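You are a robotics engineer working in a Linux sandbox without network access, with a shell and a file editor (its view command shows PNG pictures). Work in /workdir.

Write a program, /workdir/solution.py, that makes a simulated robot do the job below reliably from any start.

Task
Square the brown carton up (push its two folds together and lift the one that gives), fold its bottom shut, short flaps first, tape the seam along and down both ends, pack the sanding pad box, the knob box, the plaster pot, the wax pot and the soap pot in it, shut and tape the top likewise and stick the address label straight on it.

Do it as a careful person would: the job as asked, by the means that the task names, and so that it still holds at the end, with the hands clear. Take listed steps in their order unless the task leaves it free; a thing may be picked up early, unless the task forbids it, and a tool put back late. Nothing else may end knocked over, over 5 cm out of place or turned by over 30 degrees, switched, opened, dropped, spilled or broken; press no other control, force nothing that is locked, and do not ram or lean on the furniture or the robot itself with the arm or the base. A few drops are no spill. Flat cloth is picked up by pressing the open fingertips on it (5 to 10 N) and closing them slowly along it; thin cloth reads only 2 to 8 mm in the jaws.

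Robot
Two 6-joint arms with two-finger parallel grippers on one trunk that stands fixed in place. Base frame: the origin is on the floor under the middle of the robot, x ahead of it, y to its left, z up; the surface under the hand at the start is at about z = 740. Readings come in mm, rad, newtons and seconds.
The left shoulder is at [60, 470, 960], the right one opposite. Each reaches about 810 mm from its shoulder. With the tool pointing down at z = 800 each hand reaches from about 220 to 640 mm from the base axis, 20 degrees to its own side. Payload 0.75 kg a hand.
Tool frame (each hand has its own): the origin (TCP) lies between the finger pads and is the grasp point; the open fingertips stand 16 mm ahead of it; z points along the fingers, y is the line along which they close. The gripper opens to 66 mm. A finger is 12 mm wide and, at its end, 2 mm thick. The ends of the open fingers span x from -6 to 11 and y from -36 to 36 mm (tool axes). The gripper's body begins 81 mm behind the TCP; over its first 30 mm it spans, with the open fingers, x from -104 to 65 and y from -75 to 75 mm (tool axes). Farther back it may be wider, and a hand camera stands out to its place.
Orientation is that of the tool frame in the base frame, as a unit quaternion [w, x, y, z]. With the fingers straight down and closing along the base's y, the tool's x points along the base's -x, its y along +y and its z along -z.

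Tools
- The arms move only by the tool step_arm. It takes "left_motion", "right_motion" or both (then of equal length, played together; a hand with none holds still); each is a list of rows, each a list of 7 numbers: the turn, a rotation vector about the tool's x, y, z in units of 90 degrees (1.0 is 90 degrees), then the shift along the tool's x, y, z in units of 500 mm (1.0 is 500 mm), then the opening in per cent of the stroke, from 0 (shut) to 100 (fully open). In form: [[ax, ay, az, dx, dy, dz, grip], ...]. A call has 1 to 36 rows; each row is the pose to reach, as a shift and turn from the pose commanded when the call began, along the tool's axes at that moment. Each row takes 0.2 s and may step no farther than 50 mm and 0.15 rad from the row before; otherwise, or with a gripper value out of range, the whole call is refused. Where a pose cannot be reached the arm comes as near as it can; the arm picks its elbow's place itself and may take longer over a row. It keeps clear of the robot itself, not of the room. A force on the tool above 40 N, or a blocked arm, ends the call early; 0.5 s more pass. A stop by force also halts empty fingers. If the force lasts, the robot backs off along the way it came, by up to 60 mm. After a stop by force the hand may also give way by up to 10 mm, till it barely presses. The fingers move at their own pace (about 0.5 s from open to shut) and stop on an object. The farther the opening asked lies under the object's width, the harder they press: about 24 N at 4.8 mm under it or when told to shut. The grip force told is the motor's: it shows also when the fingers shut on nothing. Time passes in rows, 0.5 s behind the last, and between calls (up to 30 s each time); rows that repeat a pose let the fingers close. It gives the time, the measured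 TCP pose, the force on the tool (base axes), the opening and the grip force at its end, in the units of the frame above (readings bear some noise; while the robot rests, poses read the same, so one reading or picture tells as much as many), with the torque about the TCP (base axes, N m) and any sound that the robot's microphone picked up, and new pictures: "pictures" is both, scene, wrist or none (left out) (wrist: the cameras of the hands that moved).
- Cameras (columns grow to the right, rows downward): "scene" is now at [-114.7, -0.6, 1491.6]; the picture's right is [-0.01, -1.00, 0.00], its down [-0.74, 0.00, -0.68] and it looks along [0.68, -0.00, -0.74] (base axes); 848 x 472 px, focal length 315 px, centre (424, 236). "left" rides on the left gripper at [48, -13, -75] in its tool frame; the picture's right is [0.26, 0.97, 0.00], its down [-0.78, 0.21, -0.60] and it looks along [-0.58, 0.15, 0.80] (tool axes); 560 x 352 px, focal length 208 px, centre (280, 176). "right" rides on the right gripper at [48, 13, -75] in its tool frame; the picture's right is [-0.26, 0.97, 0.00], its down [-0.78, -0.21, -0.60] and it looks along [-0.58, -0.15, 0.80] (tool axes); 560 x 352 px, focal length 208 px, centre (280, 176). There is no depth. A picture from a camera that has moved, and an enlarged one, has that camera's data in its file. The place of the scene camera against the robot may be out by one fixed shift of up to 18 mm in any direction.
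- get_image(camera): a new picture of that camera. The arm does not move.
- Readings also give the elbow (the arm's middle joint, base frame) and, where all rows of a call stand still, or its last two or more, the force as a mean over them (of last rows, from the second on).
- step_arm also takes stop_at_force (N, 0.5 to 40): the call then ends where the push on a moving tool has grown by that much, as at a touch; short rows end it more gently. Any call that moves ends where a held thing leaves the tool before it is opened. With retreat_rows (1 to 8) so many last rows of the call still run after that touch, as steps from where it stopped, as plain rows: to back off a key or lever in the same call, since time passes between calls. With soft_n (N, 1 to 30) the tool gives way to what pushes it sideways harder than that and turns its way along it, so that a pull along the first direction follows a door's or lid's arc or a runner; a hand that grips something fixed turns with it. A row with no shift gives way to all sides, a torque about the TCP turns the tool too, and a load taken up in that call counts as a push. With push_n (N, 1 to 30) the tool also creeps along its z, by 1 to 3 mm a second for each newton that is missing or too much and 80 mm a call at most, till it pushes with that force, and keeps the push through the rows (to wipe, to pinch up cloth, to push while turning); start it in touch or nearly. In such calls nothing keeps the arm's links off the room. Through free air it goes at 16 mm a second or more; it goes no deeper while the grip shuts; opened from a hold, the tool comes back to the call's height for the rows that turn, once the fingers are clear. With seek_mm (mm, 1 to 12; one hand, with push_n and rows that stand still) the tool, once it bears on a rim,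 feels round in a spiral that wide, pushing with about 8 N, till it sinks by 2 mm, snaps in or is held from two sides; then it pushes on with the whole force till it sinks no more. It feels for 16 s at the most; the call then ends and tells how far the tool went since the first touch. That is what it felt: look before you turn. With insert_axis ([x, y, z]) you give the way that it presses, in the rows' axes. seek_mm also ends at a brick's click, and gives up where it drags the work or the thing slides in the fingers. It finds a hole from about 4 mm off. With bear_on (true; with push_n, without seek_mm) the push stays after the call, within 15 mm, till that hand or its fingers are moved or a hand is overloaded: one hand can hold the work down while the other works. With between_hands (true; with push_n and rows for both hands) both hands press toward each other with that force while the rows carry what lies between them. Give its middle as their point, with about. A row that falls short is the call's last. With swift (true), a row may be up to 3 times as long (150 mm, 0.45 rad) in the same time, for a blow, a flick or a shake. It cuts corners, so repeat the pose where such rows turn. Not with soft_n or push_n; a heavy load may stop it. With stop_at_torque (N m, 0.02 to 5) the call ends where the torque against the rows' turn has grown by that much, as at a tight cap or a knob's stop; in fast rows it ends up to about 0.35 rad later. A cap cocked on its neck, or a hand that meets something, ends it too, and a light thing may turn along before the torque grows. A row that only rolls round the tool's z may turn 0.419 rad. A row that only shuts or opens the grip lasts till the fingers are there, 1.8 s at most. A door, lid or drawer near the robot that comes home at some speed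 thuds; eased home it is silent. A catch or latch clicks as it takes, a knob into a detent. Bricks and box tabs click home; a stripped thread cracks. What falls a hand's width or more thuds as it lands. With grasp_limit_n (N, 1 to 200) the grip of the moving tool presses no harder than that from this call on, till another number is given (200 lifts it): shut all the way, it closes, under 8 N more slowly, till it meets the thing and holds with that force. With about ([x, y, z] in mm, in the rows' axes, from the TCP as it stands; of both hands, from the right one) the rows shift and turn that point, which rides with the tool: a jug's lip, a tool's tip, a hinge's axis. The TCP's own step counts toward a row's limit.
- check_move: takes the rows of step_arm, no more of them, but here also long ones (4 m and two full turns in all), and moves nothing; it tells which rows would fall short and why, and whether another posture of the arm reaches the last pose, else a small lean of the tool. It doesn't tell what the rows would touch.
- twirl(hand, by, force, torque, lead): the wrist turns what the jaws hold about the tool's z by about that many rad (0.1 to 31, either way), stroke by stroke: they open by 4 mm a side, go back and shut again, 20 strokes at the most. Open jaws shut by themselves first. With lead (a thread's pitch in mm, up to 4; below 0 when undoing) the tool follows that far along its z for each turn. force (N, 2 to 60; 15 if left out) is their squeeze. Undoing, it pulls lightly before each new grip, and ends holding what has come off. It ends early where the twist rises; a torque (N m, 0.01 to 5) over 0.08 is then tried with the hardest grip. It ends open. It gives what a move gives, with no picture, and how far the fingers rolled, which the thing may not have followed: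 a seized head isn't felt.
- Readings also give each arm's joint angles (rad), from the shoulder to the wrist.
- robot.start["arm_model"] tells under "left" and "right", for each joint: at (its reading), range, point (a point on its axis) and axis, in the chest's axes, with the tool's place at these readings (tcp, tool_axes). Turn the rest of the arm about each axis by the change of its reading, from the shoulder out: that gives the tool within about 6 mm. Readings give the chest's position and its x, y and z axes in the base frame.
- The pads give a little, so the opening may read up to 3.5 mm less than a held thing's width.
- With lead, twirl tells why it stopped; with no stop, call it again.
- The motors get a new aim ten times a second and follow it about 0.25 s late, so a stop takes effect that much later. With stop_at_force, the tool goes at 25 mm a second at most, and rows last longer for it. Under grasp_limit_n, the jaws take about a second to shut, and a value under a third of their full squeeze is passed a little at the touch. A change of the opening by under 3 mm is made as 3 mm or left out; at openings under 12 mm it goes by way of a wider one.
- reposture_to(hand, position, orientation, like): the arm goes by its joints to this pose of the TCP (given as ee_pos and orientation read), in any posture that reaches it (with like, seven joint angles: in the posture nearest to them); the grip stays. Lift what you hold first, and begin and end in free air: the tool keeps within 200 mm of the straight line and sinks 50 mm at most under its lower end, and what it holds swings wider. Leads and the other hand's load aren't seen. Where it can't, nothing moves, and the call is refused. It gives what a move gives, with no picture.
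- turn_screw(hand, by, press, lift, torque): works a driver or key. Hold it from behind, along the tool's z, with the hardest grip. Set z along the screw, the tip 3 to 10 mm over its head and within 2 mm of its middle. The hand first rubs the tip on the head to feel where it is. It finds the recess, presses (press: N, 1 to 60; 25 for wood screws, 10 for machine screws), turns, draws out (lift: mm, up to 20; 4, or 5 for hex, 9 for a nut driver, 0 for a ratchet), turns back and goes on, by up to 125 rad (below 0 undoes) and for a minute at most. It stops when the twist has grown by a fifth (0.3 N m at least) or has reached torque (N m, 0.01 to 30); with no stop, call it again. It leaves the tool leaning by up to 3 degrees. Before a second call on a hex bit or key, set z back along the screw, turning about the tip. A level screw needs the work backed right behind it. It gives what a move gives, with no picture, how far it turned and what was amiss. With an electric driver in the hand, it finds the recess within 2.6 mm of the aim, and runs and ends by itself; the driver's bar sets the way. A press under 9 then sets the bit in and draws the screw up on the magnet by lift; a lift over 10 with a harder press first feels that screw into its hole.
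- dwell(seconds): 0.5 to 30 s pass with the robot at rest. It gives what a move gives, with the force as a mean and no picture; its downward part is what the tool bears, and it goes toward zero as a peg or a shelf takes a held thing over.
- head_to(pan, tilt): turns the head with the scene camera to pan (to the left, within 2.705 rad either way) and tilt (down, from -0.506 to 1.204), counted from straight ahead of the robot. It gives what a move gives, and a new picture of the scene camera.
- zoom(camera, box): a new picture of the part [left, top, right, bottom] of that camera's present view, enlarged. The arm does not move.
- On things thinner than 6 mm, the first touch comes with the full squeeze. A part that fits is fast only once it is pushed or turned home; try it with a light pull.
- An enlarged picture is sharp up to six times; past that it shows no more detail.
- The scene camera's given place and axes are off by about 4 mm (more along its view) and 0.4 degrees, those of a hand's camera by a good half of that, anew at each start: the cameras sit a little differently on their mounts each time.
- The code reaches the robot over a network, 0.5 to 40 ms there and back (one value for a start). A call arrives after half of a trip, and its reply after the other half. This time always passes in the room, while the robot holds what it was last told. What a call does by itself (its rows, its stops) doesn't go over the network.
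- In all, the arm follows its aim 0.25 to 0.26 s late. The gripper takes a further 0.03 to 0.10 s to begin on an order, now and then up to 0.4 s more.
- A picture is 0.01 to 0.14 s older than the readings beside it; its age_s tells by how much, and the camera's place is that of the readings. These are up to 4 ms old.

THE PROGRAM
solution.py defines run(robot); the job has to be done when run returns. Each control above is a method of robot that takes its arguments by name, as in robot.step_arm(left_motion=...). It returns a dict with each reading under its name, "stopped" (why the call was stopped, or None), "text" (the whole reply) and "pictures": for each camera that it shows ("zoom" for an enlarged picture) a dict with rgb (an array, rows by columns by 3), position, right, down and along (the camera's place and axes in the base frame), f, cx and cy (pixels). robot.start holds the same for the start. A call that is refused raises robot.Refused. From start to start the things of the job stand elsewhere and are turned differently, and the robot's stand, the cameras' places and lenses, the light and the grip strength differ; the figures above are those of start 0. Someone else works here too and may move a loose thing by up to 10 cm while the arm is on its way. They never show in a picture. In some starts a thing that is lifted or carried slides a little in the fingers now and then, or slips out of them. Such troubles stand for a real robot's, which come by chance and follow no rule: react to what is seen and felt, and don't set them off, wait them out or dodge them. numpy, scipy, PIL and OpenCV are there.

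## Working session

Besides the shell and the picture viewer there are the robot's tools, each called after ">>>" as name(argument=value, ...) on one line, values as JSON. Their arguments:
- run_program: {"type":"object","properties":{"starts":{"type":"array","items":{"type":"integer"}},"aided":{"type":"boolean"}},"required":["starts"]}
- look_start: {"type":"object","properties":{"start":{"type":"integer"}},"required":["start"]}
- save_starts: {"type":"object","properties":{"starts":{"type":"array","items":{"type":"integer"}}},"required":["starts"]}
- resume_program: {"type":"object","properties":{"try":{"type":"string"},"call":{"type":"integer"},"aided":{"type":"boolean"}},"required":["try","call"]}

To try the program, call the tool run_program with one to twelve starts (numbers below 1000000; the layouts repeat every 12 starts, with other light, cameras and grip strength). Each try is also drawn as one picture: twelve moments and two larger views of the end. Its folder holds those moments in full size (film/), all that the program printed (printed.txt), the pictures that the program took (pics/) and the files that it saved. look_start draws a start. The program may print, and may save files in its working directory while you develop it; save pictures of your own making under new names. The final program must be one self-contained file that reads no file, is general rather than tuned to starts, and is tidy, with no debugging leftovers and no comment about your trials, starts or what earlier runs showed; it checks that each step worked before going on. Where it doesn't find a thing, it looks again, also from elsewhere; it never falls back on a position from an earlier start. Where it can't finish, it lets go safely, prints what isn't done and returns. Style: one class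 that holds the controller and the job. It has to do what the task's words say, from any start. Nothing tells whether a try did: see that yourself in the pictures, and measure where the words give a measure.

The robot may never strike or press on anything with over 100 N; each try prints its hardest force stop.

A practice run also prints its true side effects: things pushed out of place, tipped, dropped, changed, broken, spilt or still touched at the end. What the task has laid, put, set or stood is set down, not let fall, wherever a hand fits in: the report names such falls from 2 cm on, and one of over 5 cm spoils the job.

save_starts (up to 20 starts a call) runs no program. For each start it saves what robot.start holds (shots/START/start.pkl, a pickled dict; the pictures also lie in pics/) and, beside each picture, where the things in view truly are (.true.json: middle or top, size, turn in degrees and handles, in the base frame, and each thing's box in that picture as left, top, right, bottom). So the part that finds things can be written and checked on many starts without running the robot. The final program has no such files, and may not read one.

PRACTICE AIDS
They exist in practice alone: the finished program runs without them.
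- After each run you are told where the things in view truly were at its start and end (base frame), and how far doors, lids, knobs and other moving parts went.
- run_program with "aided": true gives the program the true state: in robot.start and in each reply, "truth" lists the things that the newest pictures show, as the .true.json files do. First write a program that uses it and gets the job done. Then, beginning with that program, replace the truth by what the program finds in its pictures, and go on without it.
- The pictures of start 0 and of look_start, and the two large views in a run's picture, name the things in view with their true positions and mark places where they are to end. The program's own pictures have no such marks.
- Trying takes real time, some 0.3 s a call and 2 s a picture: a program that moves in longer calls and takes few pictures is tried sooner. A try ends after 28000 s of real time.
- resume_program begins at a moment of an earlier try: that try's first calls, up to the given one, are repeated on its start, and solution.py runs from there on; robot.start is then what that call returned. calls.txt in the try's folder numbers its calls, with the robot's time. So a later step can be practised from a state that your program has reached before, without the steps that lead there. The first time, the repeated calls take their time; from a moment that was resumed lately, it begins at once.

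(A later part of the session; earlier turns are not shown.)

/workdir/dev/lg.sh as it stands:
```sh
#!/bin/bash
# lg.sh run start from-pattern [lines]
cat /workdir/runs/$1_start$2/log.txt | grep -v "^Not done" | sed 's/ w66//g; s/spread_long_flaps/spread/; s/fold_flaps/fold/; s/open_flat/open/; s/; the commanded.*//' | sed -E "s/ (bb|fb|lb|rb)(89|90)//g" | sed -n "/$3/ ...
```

```bash
cd /workdir && W=170 dev/lg.sh 066 7 'take_\|draw' 130
```

```text
[510] draw_tape:19 | r(147,-2,41) e(-1,-0,-7)1d F(9,6,-4) w22 || (434,30,792)-31/90 bt89 ft90 lt90 lw89 ROL(138,-33,45)
[515] draw_tape:21 | r(133,6,49) e(0,5,1)1d F(13,3,-4) w23 || (434,30,792)-31/90 bt89 ft90 lt90 lw89 ROL(134,-23,50)
[517] draw_tape:22 | r(129,3,50) e(-2,4,-2)1d F(4,-3,-8) w23 || (434,30,792)-31/90 bt89 ft90 lt90 lw89 ROL(136,-23,51)
[519] draw_tape:22 | r(129,1,55) e(-2,4,-2)1d F(5,-4,-9) w23 || (434,30,792)-31/90 bt89 ft90 lt90 lw89 ROL(134,-23,55)
[521] draw_tape:22 | r(128,1,59) e(-3,5,-3)1d F(4,-2,-8) w23 || (434,30,792)-31/90 bt89 ft90 lt90 lw89 ROL(136,-22,59)
[523] draw_tape:22 | r(128,0,63) e(-3,5,-3)1d F(5,-3,-9) w23 || (434,30,792)-31/90 bt89 ft90 lt90 lw89 ROL(135,-21,63)
[525] draw_tape:22 | r(128,0,68) e(-4,5,-2)1d F(4,-2,-9) w23 || (434,30,792)-31/90 bt89 ft90 lt90 lw89 ROL(135,-23,68)
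[527] draw_tape:22 | r(127,-1,73) e(-4,5,-2)1d F(4,-3,-9) w23 || (434,30,792)-31/90 bt89 ft90 lt90 lw89 ROL(133,-22,73)
[529] draw_tape:22 | r(127,-1,78) e(-4,5,-2)1d F(5,-2,-9) w23 || (434,30,792)-31/90 bt89 ft90 lt90 lw89 ROL(134,-22,77)
[531] draw_tape:22 | r(126,-1,82) e(-4,6,-2)1d F(5,-2,-9) w23 || (434,30,792)-31/90 bt89 ft90 lt90 lw89 ROL(133,-22,81)
[533] draw_tape:22 | r(126,-2,86) e(-5,6,-2)1d F(4,-2,-9) w23 || (434,30,792)-31/90 bt89 ft90 lt90 lw89 ROL(134,-22,86)
[535] draw_tape:22 | r(126,-0,90) e(-5,7,-3)1d F(5,-2,-9) w23 || (434,30,792)-31/90 bt89 ft90 lt90 lw89 ROL(134,-19,90)
[537] draw_tape:22 | r(125,-0,96) e(-5,7,-2)1d F(4,-2,-9) w23 || (434,30,792)-31/90 bt89 ft90 lt90 lw89 ROL(136,-18,94)
[539] draw_tape:23 | r(124,-0,99) e(-5,7,-2)1d F(6,-1,-7) w23 || (434,30,792)-31/90 bt89 ft90 lt90 lw89 ROL(134,-20,99)
[541] draw_tape:23 | r(124,0,102) e(-5,7,-1)1d F(4,-2,-8) w23 || (434,30,792)-31/90 bt89 ft90 lt90 lw89 ROL(136,-18,100)
[543] draw_tape:23 | r(124,-0,104) e(-5,6,-2)1d F(2,-1,-8) w23 || (434,30,792)-31/90 bt89 ft90 lt90 lw89 ROL(134,-17,104)
[545] draw_tape:23 | r(123,-1,107) e(-5,6,-2)1d F(4,-2,-7) w23 || (434,30,792)-31/90 bt89 ft90 lt90 lw89 ROL(133,-17,105)
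[547] draw_tape:23 | r(123,-2,108) e(-4,6,-3)1d F(4,-1,-7) w23 || (434,30,792)-31/90 bt89 ft90 lt90 lw89 ROL(133,-16,107)
[549] draw_tape:23 | r(122,-2,109) e(-4,6,-5)1d F(5,0,-5) w23 || (434,30,792)-31/90 bt89 ft90 lt90 lw89 ROL(132,-18,108)
[551] draw_tape:23 | r(125,-2,113) e(-3,4,-2)1d F(10,5,0) w23 || (434,30,792)-31/90 bt89 ft90 lt90 lw89 ROL(129,-13,110)
[553] draw_tape:23 | r(127,-4,113) e(-1,2,-2)1d F(10,5,-1) w22 || (434,30,792)-31/90 bt89 ft90 lt90 lw89 ROL(128,-14,111)
[555] draw_tape:23 | r(128,-5,113) e(-0,1,-3)1d F(10,4,-1) w22 || (434,30,792)-31/90 bt89 ft90 lt90 lw89 ROL(129,-12,110)
[557] draw_tape:23 | r(130,-7,113) e(2,-1,-4)1d F(10,6,-0) w22 || (434,30,792)-31/90 bt89 ft90 lt90 lw89 ROL(128,-14,110)
[559] draw_tape:23 | r(132,-8,113) e(3,-3,-4)1d F(10,5,-1) w22 || (434,30,792)-31/90 bt89 ft90 lt90 lw89 ROL(127,-14,110)
[561] draw_tape:23 | r(133,-10,112) e(4,-4,-6)2d F(10,6,-1) w22 || (434,30,792)-31/90 bt89 ft90 lt90 lw89 ROL(130,-15,110)
   [563] !! heard: rip, rip
[563] draw_tape:24 | r(97,-2,118) e(3,-2,-2)2d F(-1,-5,1) w22 || (434,30,792)-31/90 bt90 ft90 lt90 lw89 ROL(95,-9,116)
   [565] !! heard: rip
[565] draw_tape:25 | r(61,-1,117) e(3,-3,-2)2d F(-2,-7,2) w22 || (434,30,792)-31/90 bt90 ft90 lt90 lw89 ROL(58,-8,116)
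   [567] !! heard: rip
[567] draw_tape:26 | r(47,5,118) e(-5,5,1)1d F(-1,-3,2) w22 || (434,30,792)-31/90 bt90 ft90 lt90 lw89 rt90 ROL(44,-3,116)
[569] draw_tape:28 | r(47,5,118) e(-5,4,0)1d F(-1,-2,2) w22 || (434,30,792)-31/90 bt90 ft90 lt90 lw89 rt90 ROL(44,-3,116)
   [571] !! heard: rip, rip
[571] draw_tape:29 | r(-22,2,117) e(4,-2,-2)2d F(-0,-7,2) w22 || (434,30,792)-31/90 bt90 ft90 lt90 lw89 rt90 ROL(-25,-10,116)
   [573] !! heard: rip, rip
[573] draw_tape:30 | r(-98,1,116) e(5,-1,-4)2d F(1,-7,2) w22 || (434,30,792)-31/90 bt90 ft90 lt90 lw89 rt90 ROL(-99,-9,116)
[575] draw_tape:31 | r(-98,1,116) e(6,-2,-4)2d F(2,-10,2) w22 || (434,30,792)-31/90 bt90 ft90 lt90 lw89 rt90 ROL(-99,-8,115)
   [577] !! heard: rip
[577] draw_tape:31 | r(-102,1,116) e(6,-1,-4)2d F(2,-9,2) w22 || (434,30,792)-31/90 bt90 ft90 lt90 lw89 rt90 ROL(-103,-9,116)
[579] draw_tape:31 | r(-104,1,116) e(7,-1,-3)2d F(2,-8,2) w22 || (434,30,792)-31/90 bt90 ft90 lt90 lw89 rt90 ROL(-104,-9,117)
[581] draw_tape:31 | r(-106,2,115) e(6,-1,-4)2d F(2,-10,2) w22 || (434,30,792)-31/90 bt90 ft90 lt90 lw89 rt90 ROL(-106,-8,117)
[583] draw_tape:31 | r(-109,2,115) e(6,-0,-5)2d F(1,-9,2) w22 || (434,30,792)-31/90 bt90 ft90 lt90 lw89 rt90 ROL(-108,-10,117)
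[585] draw_tape:31 | r(-111,2,115) e(6,-0,-5)2d F(1,-7,3) w22 || (434,30,792)-31/90 bt90 ft90 lt90 lw89 rt90 ROL(-112,-10,116)
[587] draw_tape:31 | r(-111,2,114) e(7,-0,-6)2d F(2,-9,3) w22 || (434,30,792)-31/90 bt90 ft90 lt90 lw89 rt90 ROL(-110,-9,116)
[589] draw_tape:31 | r(-116,2,114) e(6,0,-5)2d F(1,-10,2) w22 || (434,30,792)-31/90 bt90 ft90 lt90 lw89 rt90 ROL(-116,-10,116)
[591] draw_tape:31 | r(-117,2,114) e(6,-0,-5)2d F(1,-9,2) w22 || (434,30,792)-31/90 bt90 ft90 lt90 lw89 rt90 ROL(-117,-8,115)
[593] draw_tape:31 | r(-117,2,114) e(7,-1,-6)2d F(2,-9,2) w22 || (434,30,792)-31/90 bt90 ft90 lt90 lw89 rt90 ROL(-117,-10,115)
[595] draw_tape:31 | r(-119,2,114) e(6,-0,-6)2d F(2,-10,1) w22 || (434,30,792)-31/90 bt90 ft90 lt90 lw89 rt90 ROL(-119,-9,115)
[597] draw_tape:31 | r(-120,2,114) e(7,-1,-6)2d F(2,-9,1) w22 || (434,30,792)-31/90 bt90 ft90 lt90 lw89 rt90 ROL(-119,-9,116)
[599] draw_tape:31 | r(-121,2,113) e(7,-0,-6)2d F(2,-11,2) w22 || (434,30,792)-31/90 bt90 ft90 lt90 lw89 rt90 ROL(-120,-7,116)
[601] draw_tape:31 | r(-133,-0,106) e(-1,2,-11)2d F(0,-6,-5) w22 || (434,30,792)-31/90 bt90 ft90 lt90 lw89 rt90 ROL(-137,-10,101)
[603] draw_tape:31 | r(-133,-0,102) e(1,1,-11)1d F(0,-8,-3) w22 || (434,30,792)-31/90 bt90 ft90 lt90 lw89 rt90 ROL(-139,-9,97)
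[605] draw_tape:31 | r(-132,3,103) e(2,2,-8)2d F(2,-11,-4) w22 || (434,30,792)-31/90 bt90 ft90 lt90 lw89 rt90 ROL(-137,-8,100)
[607] draw_tape:31 | r(-131,5,106) e(2,3,-3)2d F(0,0,-3) w22 || (434,30,792)-31/90 bt90 ft90 lt90 lw89 rt90 ROL(-137,-3,102)
[609] draw_tape:31 | r(-131,7,107) e(2,4,0)2d F(-1,2,-1) w22 || (434,30,792)-31/90 bt90 ft90 lt90 lw89 rt90 ROL(-138,-1,102)
[611] draw_tape:31 | r(-131,9,107) e(3,4,2)2d F(0,2,-1) w22 || (434,30,792)-31/90 bt90 ft90 lt90 lw89 rt90 ROL(-138,1,102)
[613] draw_tape:33 | r(-130,8,102) e(2,6,-0)3d F(-3,12,-5) w22 || (434,30,792)-31/90 bt90 ft90 lt90 lw89 rt90 ROL(-136,-1,97)
[615] draw_tape:33 | r(-128,6,97) e(3,6,-3)3d F(-4,14,-6) w22 || (434,30,792)-31/90 bt90 ft90 lt90 lw89 rt90 ROL(-138,-2,88)
   [617] !! heard: rip
[617] draw_tape:33 | r(-124,4,96) e(6,5,-1)4d F(-5,14,-5) w22 || (434,30,792)-31/90 bt90 ft90 lt90 lw89 rt90 ROL(-138,-6,83)
[619] draw_tape:33 | r(-120,3,97) e(9,6,2)4d F(-5,12,-5) w23 || (434,30,792)-31/90 bt90 ft90 lt90 lw89 rt90 ROL(-138,-6,80)
[621] draw_tape:35 | r(-119,2,97) e(9,6,5)5d F(-5,8,-2) w23 || (434,30,792)-31/90 bt90 ft90 lt90 lw89 rt90 ROL(-138,-5,79)
[623] draw_tape:35 | r(-118,3,94) e(10,5,5)5d F(-5,6,-2) w23 || (434,30,792)-31/90 bt90 ft90 lt90 lw89 rt90 ROL(-139,-7,75)
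[625] draw_tape:35 | r(-118,3,93) e(11,6,8)5d F(-4,3,-1) w23 || (434,30,792)-31/90 bt90 ft90 lt90 lw89 rt90 ROL(-138,-7,74)
[627] draw_tape:35 | r(-117,2,90) e(12,5,9)4d F(-5,3,-1) w23 || (434,30,792)-31/90 bt90 ft90 lt90 lw89 rt90 ROL(-138,-7,71)
[629] draw_tape:35 | r(-117,2,85) e(12,6,7)4d F(-4,3,-1) w23 || (434,30,792)-31/90 bt90 ft90 lt90 lw89 rt90 ROL(-138,-7,66)
   [631] !! heard: rip
[631] draw_tape:35 | r(-117,2,81) e(12,5,8)4d F(-4,4,-2) w23 || (434,30,792)-31/90 bt90 ft90 lt90 lw89 rt90 ROL(-138,-7,63)
[633] draw_tape:35 | r(-118,1,76) e(12,6,7)4d F(-4,4,-2) w23 || (434,30,792)-31/90 bt90 ft90 lt90 lw89 rt90 ROL(-138,-7,58)
[635] draw_tape:35 | r(-118,2,73) e(12,6,7)4d F(-5,4,-1) w23 || (434,30,792)-31/90 bt90 ft90 lt90 lw89 rt90 ROL(-137,-7,55)
   [637] !! heard: snap, rip
[637] draw_tape:35 | r(-117,2,70) e(13,6,8)4d F(-5,4,-0) w23 || (434,30,792)-31/90 bt90 ft90 lt90 lw89 rt90 ROL(-136,-9,52)
[639] draw_tape:35 | r(-117,2,67) e(13,6,9)4d F(-4,3,-1) w23 || (434,30,792)-31/90 bt90 ft90 lt90 lw89 rt90 ROL(-138,-8,48)
[641] draw_tape:35 | r(-116,1,64) e(13,5,10)4d F(-4,4,-1) w23 || (434,30,792)-31/90 bt90 ft90 lt90 lw89 rt90 ROL(-138,-10,44)
[643] draw_tape:35 | r(-116,0,60) e(13,5,9)4d F(-4,4,-2) w23 || (434,30,792)-31/90 bt90 ft90 lt90 lw89 rt90 ROL(-139,-10,40)
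   [645] !! heard: rip
[645] draw_tape:35 | r(-116,-0,54) e(14,5,7)4d F(-5,2,-2) w23 || (434,30,792)-31/90 bt90 ft90 lt90 lw89 rt90 ROL(-139,-10,34)
[647] draw_tape:35 | r(-116,1,51) e(13,6,7)4d F(-5,3,-0) w23 || (434,30,792)-31/90 bt90 ft90 lt90 lw89 rt90 ROL(-138,-10,31)
[649] draw_tape:35 | r(-116,1,47) e(14,6,7)4d F(-5,3,-2) w23 || (434,30,792)-31/90 bt90 ft90 lt90 lw89 rt90 ROL(-139,-10,26)
[651] draw_tape:36 | r(-116,-1,41) e(12,6,1)5d F(-5,13,-7) w23 || (434,30,792)-31/90 bt90 ft90 lt90 lw89 rt90 ROL(-138,-12,21)
[653] draw_tape:36 | r(-115,0,44) e(11,6,4)5d F(-6,12,-5) w23 || (434,30,792)-31/90 bt90 ft90 lt90 lw89 rt90 ROL(-138,-11,25)
[655] draw_tape:36 | r(-116,1,45) e(10,7,6)5d F(-6,12,-5) w23 || (434,30,792)-31/90 bt90 ft90 lt90 lw89 rt90 ROL(-140,-10,25)
[657] draw_tape:36 | r(-117,2,45) e(8,8,6)5d F(-6,12,-5) w23 || (434,30,792)-31/90 bt90 ft90 lt90 lw89 rt90 ROL(-140,-9,27)
[659] draw_tape:36 | r(-119,2,45) e(7,8,7)5d F(-6,12,-4) w23 || (434,30,792)-31/90 bt90 ft90 lt90 lw89 rt90 ROL(-142,-10,26)
[661] draw_tape:36 | r(-120,2,45) e(5,8,8)5d F(-6,8,-4) w23 || (434,30,792)-31/90 bt90 ft90 lt90 lw89 rt90 ROL(-143,-7,27)
[663] draw_tape:36 | r(-122,2,44) e(4,8,9)5d F(-6,12,-4) w23 || (434,30,792)-31/90 bt90 ft90 lt90 lw89 rt90 ROL(-146,-7,28)
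[665] draw_tape:36 | r(-123,2,45) e(3,9,9)5d F(-7,11,-3) w23 || (434,30,792)-31/90 bt90 ft90 lt90 lw89 rt90 ROL(-147,-7,29)
[667] draw_tape:36 | r(-124,2,45) e(2,9,9)5d F(-6,13,-2) w23 || (434,30,792)-31/90 bt90 ft90 lt90 lw89 rt90 ROL(-149,-8,29)
[669] draw_tape:36 | r(-125,2,45) e(1,9,9)5d F(-7,12,-2) w23 || (434,30,792)-31/90 bt90 ft90 lt90 lw89 rt90 ROL(-150,-8,30)
[671] draw_tape:36 | r(-127,2,45) e(0,9,10)5d F(-6,11,-2) w23 || (434,30,792)-31/90 bt90 ft90 lt90 lw89 rt90 ROL(-153,-8,31)
[673] draw_tape:36 | r(-129,2,45) e(-0,10,10)5d F(-6,11,-3) w23 || (434,30,792)-31/90 bt90 ft90 lt90 lw89 rt90 ROL(-155,-7,31)
[675] draw_tape:36 | r(-129,2,47) e(-2,10,10)5d F(-7,10,-2) w23 || (434,30,792)-31/90 bt90 ft90 lt90 lw89 rt90 ROL(-155,-9,33)
[677] draw_tape:37 | r(-134,-4,43) e(4,6,4)4d F(-3,1,-4) w23 || (434,30,792)-31/90 bt90 ft90 lt90 lw89 rt90 ROL(-160,-10,30)
[679] draw_tape:37 | r(-143,-9,39) e(9,1,-4)4d F(-1,1,-9) w23 || (434,30,792)-31/90 bt90 ft90 lt90 lw89 rt90 ROL(-167,-7,27)
[681] draw_tape:37 | r(-158,-11,41) e(9,1,-6)3d F(0,0,-9) w23 || (434,30,792)-31/90 bt90 ft90 lt90 lw89 rt90 ROL(-181,-6,30)
[683] draw_tape:37 | r(-165,-11,49) e(5,2,-5)3d F(-1,0,-7) w23 || (434,30,792)-31/90 bt90 ft90 lt90 lw89 rt90 ROL(-190,-8,39)
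[685] draw_tape:37 | r(-171,-12,56) e(4,3,-5)3d F(-1,0,-8) w23 || (434,30,792)-31/90 bt90 ft90 lt90 lw89 rt90 ROL(-194,-7,47)
[687] draw_tape:37 | r(-176,-12,65) e(3,2,-3)3d F(-1,0,-8) w23 || (434,30,792)-31/90 bt90 ft90 lt90 lw89 rt90 ROL(-200,-9,56)
[689] draw_tape:37 | r(-179,-13,72) e(4,2,-5)3d F(-0,-1,-9) w23 || (434,30,792)-31/90 bt90 ft90 lt90 lw89 rt90 ROL(-205,-10,62)
[691] draw_tape:37 | r(-183,-12,79) e(5,2,-5)3d F(-1,0,-8) w23 || (434,30,792)-31/90 bt90 ft90 lt90 lw89 rt90 ROL(-206,-9,70)
   [693] !! heard: snap
[693] draw_tape:37 | r(-189,-13,88) e(4,2,-4)3d F(0,0,-8) w23 || (434,30,792)-31/90 bt90 ft90 lt90 lw89 rt90 ROL(-213,-9,80)
[695] draw_tape:37 | r(-194,-12,94) e(4,3,-6)3d F(-0,0,-8) w23 || (434,30,792)-31/90 bt90 ft90 lt90 lw89 rt90 ROL(-218,-9,86)
[697] draw_tape:38 | r(-177,-15,135) e(5,-1,-4)2d F(0,0,-8) w23 || (434,30,792)-31/90 bt90 ft90 lt90 lw89 rt90 ROL(-197,-11,128)
[699] draw_tape:39 | r(-178,-15,136) e(5,-0,-3)2d F(-0,1,-7) w22 || (434,30,792)-31/90 bt90 ft90 lt90 lw89 rt90 ROL(-198,-12,129)
[702] draw_tape:41 | r(155,-17,153) e(1,-3,5)1d F(-9,-5,-8) w22 || (434,30,792)-31/90 bt90 ft90 lt90 rt90 ROL(138,-10,147)
Trying to shut and tape the top: end.
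== FAILED shut and tape the top
[703] fail:0 | l(211,549,990) e(0,-7,-8)2d F(4,1,1) w0 | r(513,-141,893) e(1,-3,5)1d F(-9,-5,-8) w22 || (434,30,792)-31/90 bt90 ft90 lt90 rt90
```

```bash
cd /workdir && W=190 dev/lg.sh 061 7 'take_' 45;  W=190 dev/lg.sh 065 7 'take_' 50
```

```text
[181] take_gun:6 | r(380,-310,828) e(4,7,5)1d F(1,-0,2) w46 gun(43,-12,76)(-50,6,75)
      check [-2.  -1.3] 0.81
[188] take_gun:11 | r(373,-321,748) e(-1,-3,1)1d F(1,1,2) w46 gun(50,-25,-5)(-43,-5,-5)
[191] take_gun:13 | r(373,-319,745) e(-0,-0,-2)1d F(-0,-1,4) w22 gun(51,-23,-8)(-42,-1,-8)
[193] take_gun:22 | r(445,-323,999) e(-3,-2,-14)2d F(-0,0,-8) w22 gun(47,-22,35)(-16,-4,-34)
[196] draw_tape:19 | r(146,-3,120) e(-0,1,-11)1d F(10,7,-1) w22 || (335,-133,876)-32/90 lw89 gun(47,-12,37)(-16,5,-32)
[201] draw_tape:21 | r(130,4,134) e(-1,2,3)1d F(12,2,-1) w22 || (336,-132,876)-32/90 lw89 gun(46,-13,37)(-16,7,-32)
   [203] !! heard: rip, rip
[203] draw_tape:22 | r(122,2,182) e(-5,6,1)2d F(-1,-5,-9) w22 || (335,-132,877)-32/90 lw89 gun(46,-16,37)(-16,8,-32)
[205] draw_tape:23 | r(130,-10,193) e(4,-5,-8)1d F(11,5,-0) w22 || (336,-132,876)-32/90 lw89 gun(47,-13,37)(-15,6,-32)
   [207] !! heard: rip
[207] draw_tape:24 | r(95,0,200) e(3,-3,-1)1d F(-2,-4,0) w22 || (336,-132,876)-32/90 lw89 gun(45,-15,33)(-17,9,-35)
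   [209] !! heard: rip
[209] draw_tape:25 | r(54,-1,200) e(-1,-3,0)1d F(-1,-5,1) w22 || (336,-132,876)-32/90 lw89 gun(47,-16,34)(-16,8,-35)
[211] draw_tape:26 | l(-13,63,214) e(-4,-1,0)1d F(-6,4,-0) w0 || (336,-132,876)-32/90 lw89
[213] draw_tape:28 | l(-9,60,194) e(-1,-2,5)2d F(-2,4,16) w0 || (334,-135,876)-32/90 bt-2.0 lw89
   [215] !! heard: rip, rip
[215] draw_tape:29 | r(-32,-1,200) e(-3,-2,-0)1d F(-1,-7,-1) w22 || (334,-135,876)-33/90 bt-2.1 lw89 gun(47,-16,32)(-16,8,-35)
   [217] !! heard: rip, rip
[217] draw_tape:30 | r(-108,1,198) e(-2,-1,-1)1d F(2,-6,1) w22 || (334,-135,876)-33/90 bt-2.1 lw89 gun(47,-16,31)(-15,8,-36)
   [219] !! heard: rip
[219] draw_tape:31 | r(-138,8,191) e(-3,2,7)2d F(-2,3,-1) w22 || (334,-136,876)-33/90 bt-2.2 lw89 gun(49,-13,31)(-14,4,-37)
   [221] !! heard: rip
[221] draw_tape:33 | r(-122,2,185) e(6,1,9)4d F(-6,15,-3) w23 || (335,-136,876)-32/90 bt-2.0 lw89 gun(51,-7,33)(-14,-1,-36)
[223] draw_tape:35 | r(-121,2,173) e(8,1,15)4d F(-3,3,-2) w23 || (335,-136,876)-32/90 bt-2.0 lw89 gun(51,-7,32)(-14,-1,-35)
   [225] !! heard: rip
[225] draw_tape:35 | r(-121,2,151) e(9,2,16)4d F(-4,4,-0) w23 || (335,-136,876)-32/90 bt-2.0 lw89 gun(51,-7,32)(-15,-1,-36)
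[227] draw_tape:35 | r(-121,2,130) e(10,4,15)4d F(-4,4,-1) w23 || (335,-136,876)-32/90 bt-2.0 lw89 gun(51,-7,32)(-14,-1,-36)
[229] draw_tape:36 | r(-137,3,129) e(-7,9,17)5d F(-6,12,-0) w23 || (336,-137,876)-32/90 bt-1.9 lw89 gun(53,-6,32)(-15,0,-34)
   [231] !! heard: snap
[231] draw_tape:37 | r(-201,-14,178) e(-1,1,0)2d F(-1,0,-7) w23 || (336,-137,876)-32/90 bt-1.9 lw89 gun(53,-7,36)(-12,1,-34)
[233] draw_tape:38 | l(-12,91,226) e(-1,2,-2)0d F(-1,1,-4) w0 | r(-184,-13,219) e(1,-0,2)2d F(0,-0,-9) w23 || (339,-129,876)-32/90 bt1.0 lw89 gun(53,-7,37)(-12,2,-34)
[235] draw_tape:39 | l(-104,207,295) e(4,-1,7)1d F(6,-3,1) w0 || (339,-129,876)-32/90 bt1.0 lw89
[238] draw_tape:41 | r(155,-21,231) e(0,-8,4)1d F(-10,-5,-9) w22 || (339,-129,876)-32/90 gun(50,-10,41)(-14,2,-29)
[241] put_gun_back:5 | r(598,-358,810) e(5,-2,7)2d F(1,1,-1) w22 gun(52,-20,39)(-12,-6,-31)
[244] put_gun_back:7 | r(591,-355,771) e(1,0,2)1d F(1,-0,-2) w22 gun(51,-20,39)(-12,-5,-30)
[246] put_gun_back:9 | r(373,-316,762) e(3,2,1)0d F(2,-0,1) w22 gun(58,-21,-1)(-36,-3,-9)
[249] put_gun_back:12 | r(368,-317,749) e(-1,2,-0)1d F(0,-0,2) w22 gun(57,-22,-5)(-36,-4,-7)
[251] put_gun_back:13 | r(367,-317,749) e(-1,1,-0)0d F(1,-1,2) w46 gun(57,-21,-4)(-36,-3,-4)
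[253] put_gun_back:15 | r(370,-318,950) e(-4,-0,-3)1d F(-0,-1,-4) w46 gun(57,-20,196)(-37,-3,197)
[256] see carton (386,-57)-31.8 0.46  | true ?
== saved c4 at call 256 t 366.3 wall 377
== step 5 turn the carton over
[257] see carton (386,-57)-31.8 0.46  | true ?
[259] turn_over:19 | l(317,94,850) e(5,-1,4)1d F(1,-0,3) | r(458,-210,843) e(-3,0,-3)0d F(-0,-1,1) || (339,-129,876)-32/90 lw89
[514] take_gun:6 | r(385,-309,828) e(7,8,5)2d F(1,1,2) w46 gun(38,-12,76)(-56,7,73)
      check [-2.  -0.7] 0.83
[519] take_gun:11 | r(376,-318,748) e(0,-1,1)0d F(2,0,2) w46 gun(48,-22,-5)(-45,-4,-6)
[521] take_gun:13 | r(375,-319,746) e(-0,-1,-1)0d F(0,0,3) w22 gun(49,-21,-7)(-44,-2,-7)
[523] take_gun:22 | r(444,-324,1001) e(-6,-3,-12)2d F(1,0,-7) w22 gun(49,-21,29)(-23,-4,-31)
[526] draw_tape:19 | r(147,-3,41) e(-2,-0,-7)1d F(10,6,-5) w22 || (440,34,792)-34/90 bt90 ft90 lt90 lw89 gun(48,-12,31)(-23,5,-30)
[531] draw_tape:21 | r(130,4,49) e(-1,3,1)1d F(7,-1,-5) w22 || (440,34,792)-34/90 bt90 ft90 lt90 lw89 gun(47,-15,31)(-22,7,-30)
   [533] !! heard: rip, snap, rip, rip
[533] draw_tape:22 | r(124,-2,96) e(-5,5,-2)1d F(5,-3,-9) w23 || (440,34,792)-34/90 bt90 ft90 lt90 lw89 gun(47,-16,33)(-19,9,-31)
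[535] draw_tape:23 | r(133,-9,113) e(4,-7,-5)2d F(9,6,-1) w22 || (440,34,792)-34/90 bt90 ft90 lt90 lw89 gun(47,-13,35)(-17,6,-33)
   [537] !! heard: rip
[537] draw_tape:24 | r(108,-6,115) e(10,-11,-5)3d F(0,-7,1) w22 || (440,34,792)-34/90 bt90 ft90 lt90 lw89 gun(44,-14,32)(-17,10,-36)
   [539] !! heard: rip
[539] draw_tape:25 | r(60,2,114) e(3,-6,-4)1d F(-2,-7,-0) w22 || (440,34,792)-34/90 bt90 ft90 lt90 lw89 gun(45,-16,33)(-15,8,-36)
[541] draw_tape:26 | l(-8,65,130) e(1,-1,-0)0d F(-6,4,1) w0 || (440,34,792)-34/90 bt90 ft90 lt90 lw89 rt90
[543] draw_tape:28 | l(-4,62,110) e(4,-3,4)1d F(-1,2,15) w0 || (440,34,792)-34/90 bt90 ft90 lt90 lw89 rt90
   [545] !! heard: rip, rip
[545] draw_tape:29 | r(-24,1,115) e(2,-4,-4)2d F(-1,-7,1) w22 || (440,34,792)-34/90 bt90 ft90 lt90 lw89 rt90 gun(46,-16,33)(-15,8,-36)
   [547] !! heard: rip, rip
[547] draw_tape:30 | r(-98,2,113) e(4,-3,-6)2d F(1,-10,0) w22 || (440,34,792)-34/90 bt90 ft90 lt90 lw89 rt90 gun(46,-16,32)(-15,8,-37)
   [549] !! heard: rip
[549] draw_tape:31 | r(-133,10,106) e(0,3,2)2d F(-1,2,-1) w22 || (440,34,792)-34/90 bt90 ft90 lt90 lw89 rt90 gun(48,-13,32)(-15,4,-38)
   [551] !! heard: rip
[551] draw_tape:33 | r(-118,3,98) e(10,3,3)5d F(-5,16,-5) w23 || (440,34,792)-34/90 bt90 ft90 lt90 lw89 rt90 gun(50,-7,33)(-14,-1,-37)
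   [553] !! heard: rip
[553] draw_tape:35 | r(-117,1,84) e(11,2,5)4d F(-5,8,-3) w23 || (440,34,792)-34/90 bt90 ft90 lt90 lw89 rt90 gun(50,-7,33)(-14,-1,-37)
   [555] !! heard: snap, rip
[555] draw_tape:35 | r(-116,2,70) e(12,3,9)4d F(-4,3,-2) w23 || (440,34,792)-34/90 bt90 ft90 lt90 lw89 rt90 gun(51,-7,33)(-14,-1,-37)
   [557] !! heard: rip
[557] draw_tape:35 | r(-116,1,49) e(13,3,9)4d F(-5,4,-1) w23 || (440,34,792)-34/90 bt90 ft90 lt90 lw89 rt90 gun(50,-6,33)(-13,-1,-37)
[559] draw_tape:36 | r(-131,1,46) e(-3,8,12)5d F(-6,13,-1) w23 || (440,34,792)-34/90 bt90 ft90 lt90 lw89 rt90 gun(52,-5,33)(-14,1,-35)
   [561] !! heard: snap
[561] draw_tape:37 | r(-193,-14,92) e(3,-1,-7)3d F(-0,1,-8) w23 || (440,34,792)-34/90 bt90 ft90 lt90 lw89 rt90 gun(52,-6,35)(-12,1,-34)
[563] draw_tape:38 | l(-5,91,143) e(4,-2,-3)1d F(1,-2,-3) w0 | r(-178,-15,134) e(3,-3,-4)2d F(-0,0,-9) w23 || (440,34,792)-34/90 bt90 ft90 lt90 lw89 rt90 gun(51,-7,36)(-13,2,-34)
[565] draw_tape:39 | l(-104,202,207) e(4,-5,1)1d F(5,-3,-0) w0 || (440,34,792)-34/90 bt90 ft90 lt90 lw89
[568] draw_tape:41 | r(154,-18,152) e(-1,-5,5)0d F(-8,-5,-8) w22 || (440,34,792)-34/90 bt90 ft90 lt90 rt90 gun(50,-9,39)(-14,3,-30)
[571] put_gun_back:5 | r(596,-361,810) e(3,-1,7)2d F(1,1,-2) w22 gun(50,-19,38)(-14,-5,-31)
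[574] put_gun_back:7 | r(590,-360,771) e(0,-1,1)0d F(1,1,-2) w22 gun(50,-19,38)(-14,-6,-32)
[576] put_gun_back:9 | r(376,-316,762) e(4,1,1)1d F(3,0,0) w22 gun(57,-22,-1)(-36,-4,-9)
[579] put_gun_back:12 | r(370,-316,748) e(-0,1,-0)1d F(0,-0,2) w22 gun(56,-22,-6)(-38,-3,-6)
[581] put_gun_back:13 | r(370,-317,748) e(-0,1,-1)0d F(2,0,2) w46 gun(56,-20,-5)(-38,-3,-5)
[583] put_gun_back:15 | r(371,-316,951) e(-4,1,-2)1d F(-0,1,-3) w46 gun(58,-18,197)(-36,-1,199)
[586] see carton (395,-42)-34.2 0.45  | true (392,-38)-34.0
== saved c11 at call 586 t 783.8 wall 509
== step 12 stick the label on
[587] see carton (395,-42)-34.2 0.46  | true (392,-38)-34.0
[588] see label (448,-451)5.0 0.88  | true (448,-448)-84.0
[590] take_label:5 | r(394,-515,824) e(-1,5,-1)3d F(-3,1,3) w33 lab(448,-448,815)-84/0
      check [0. 0.] 0.85
[596] take_label:9 | r(406,-477,816) e(3,-0,2)1d F(4,-3,-5) w33 lab(448,-448,815)-84/0
```

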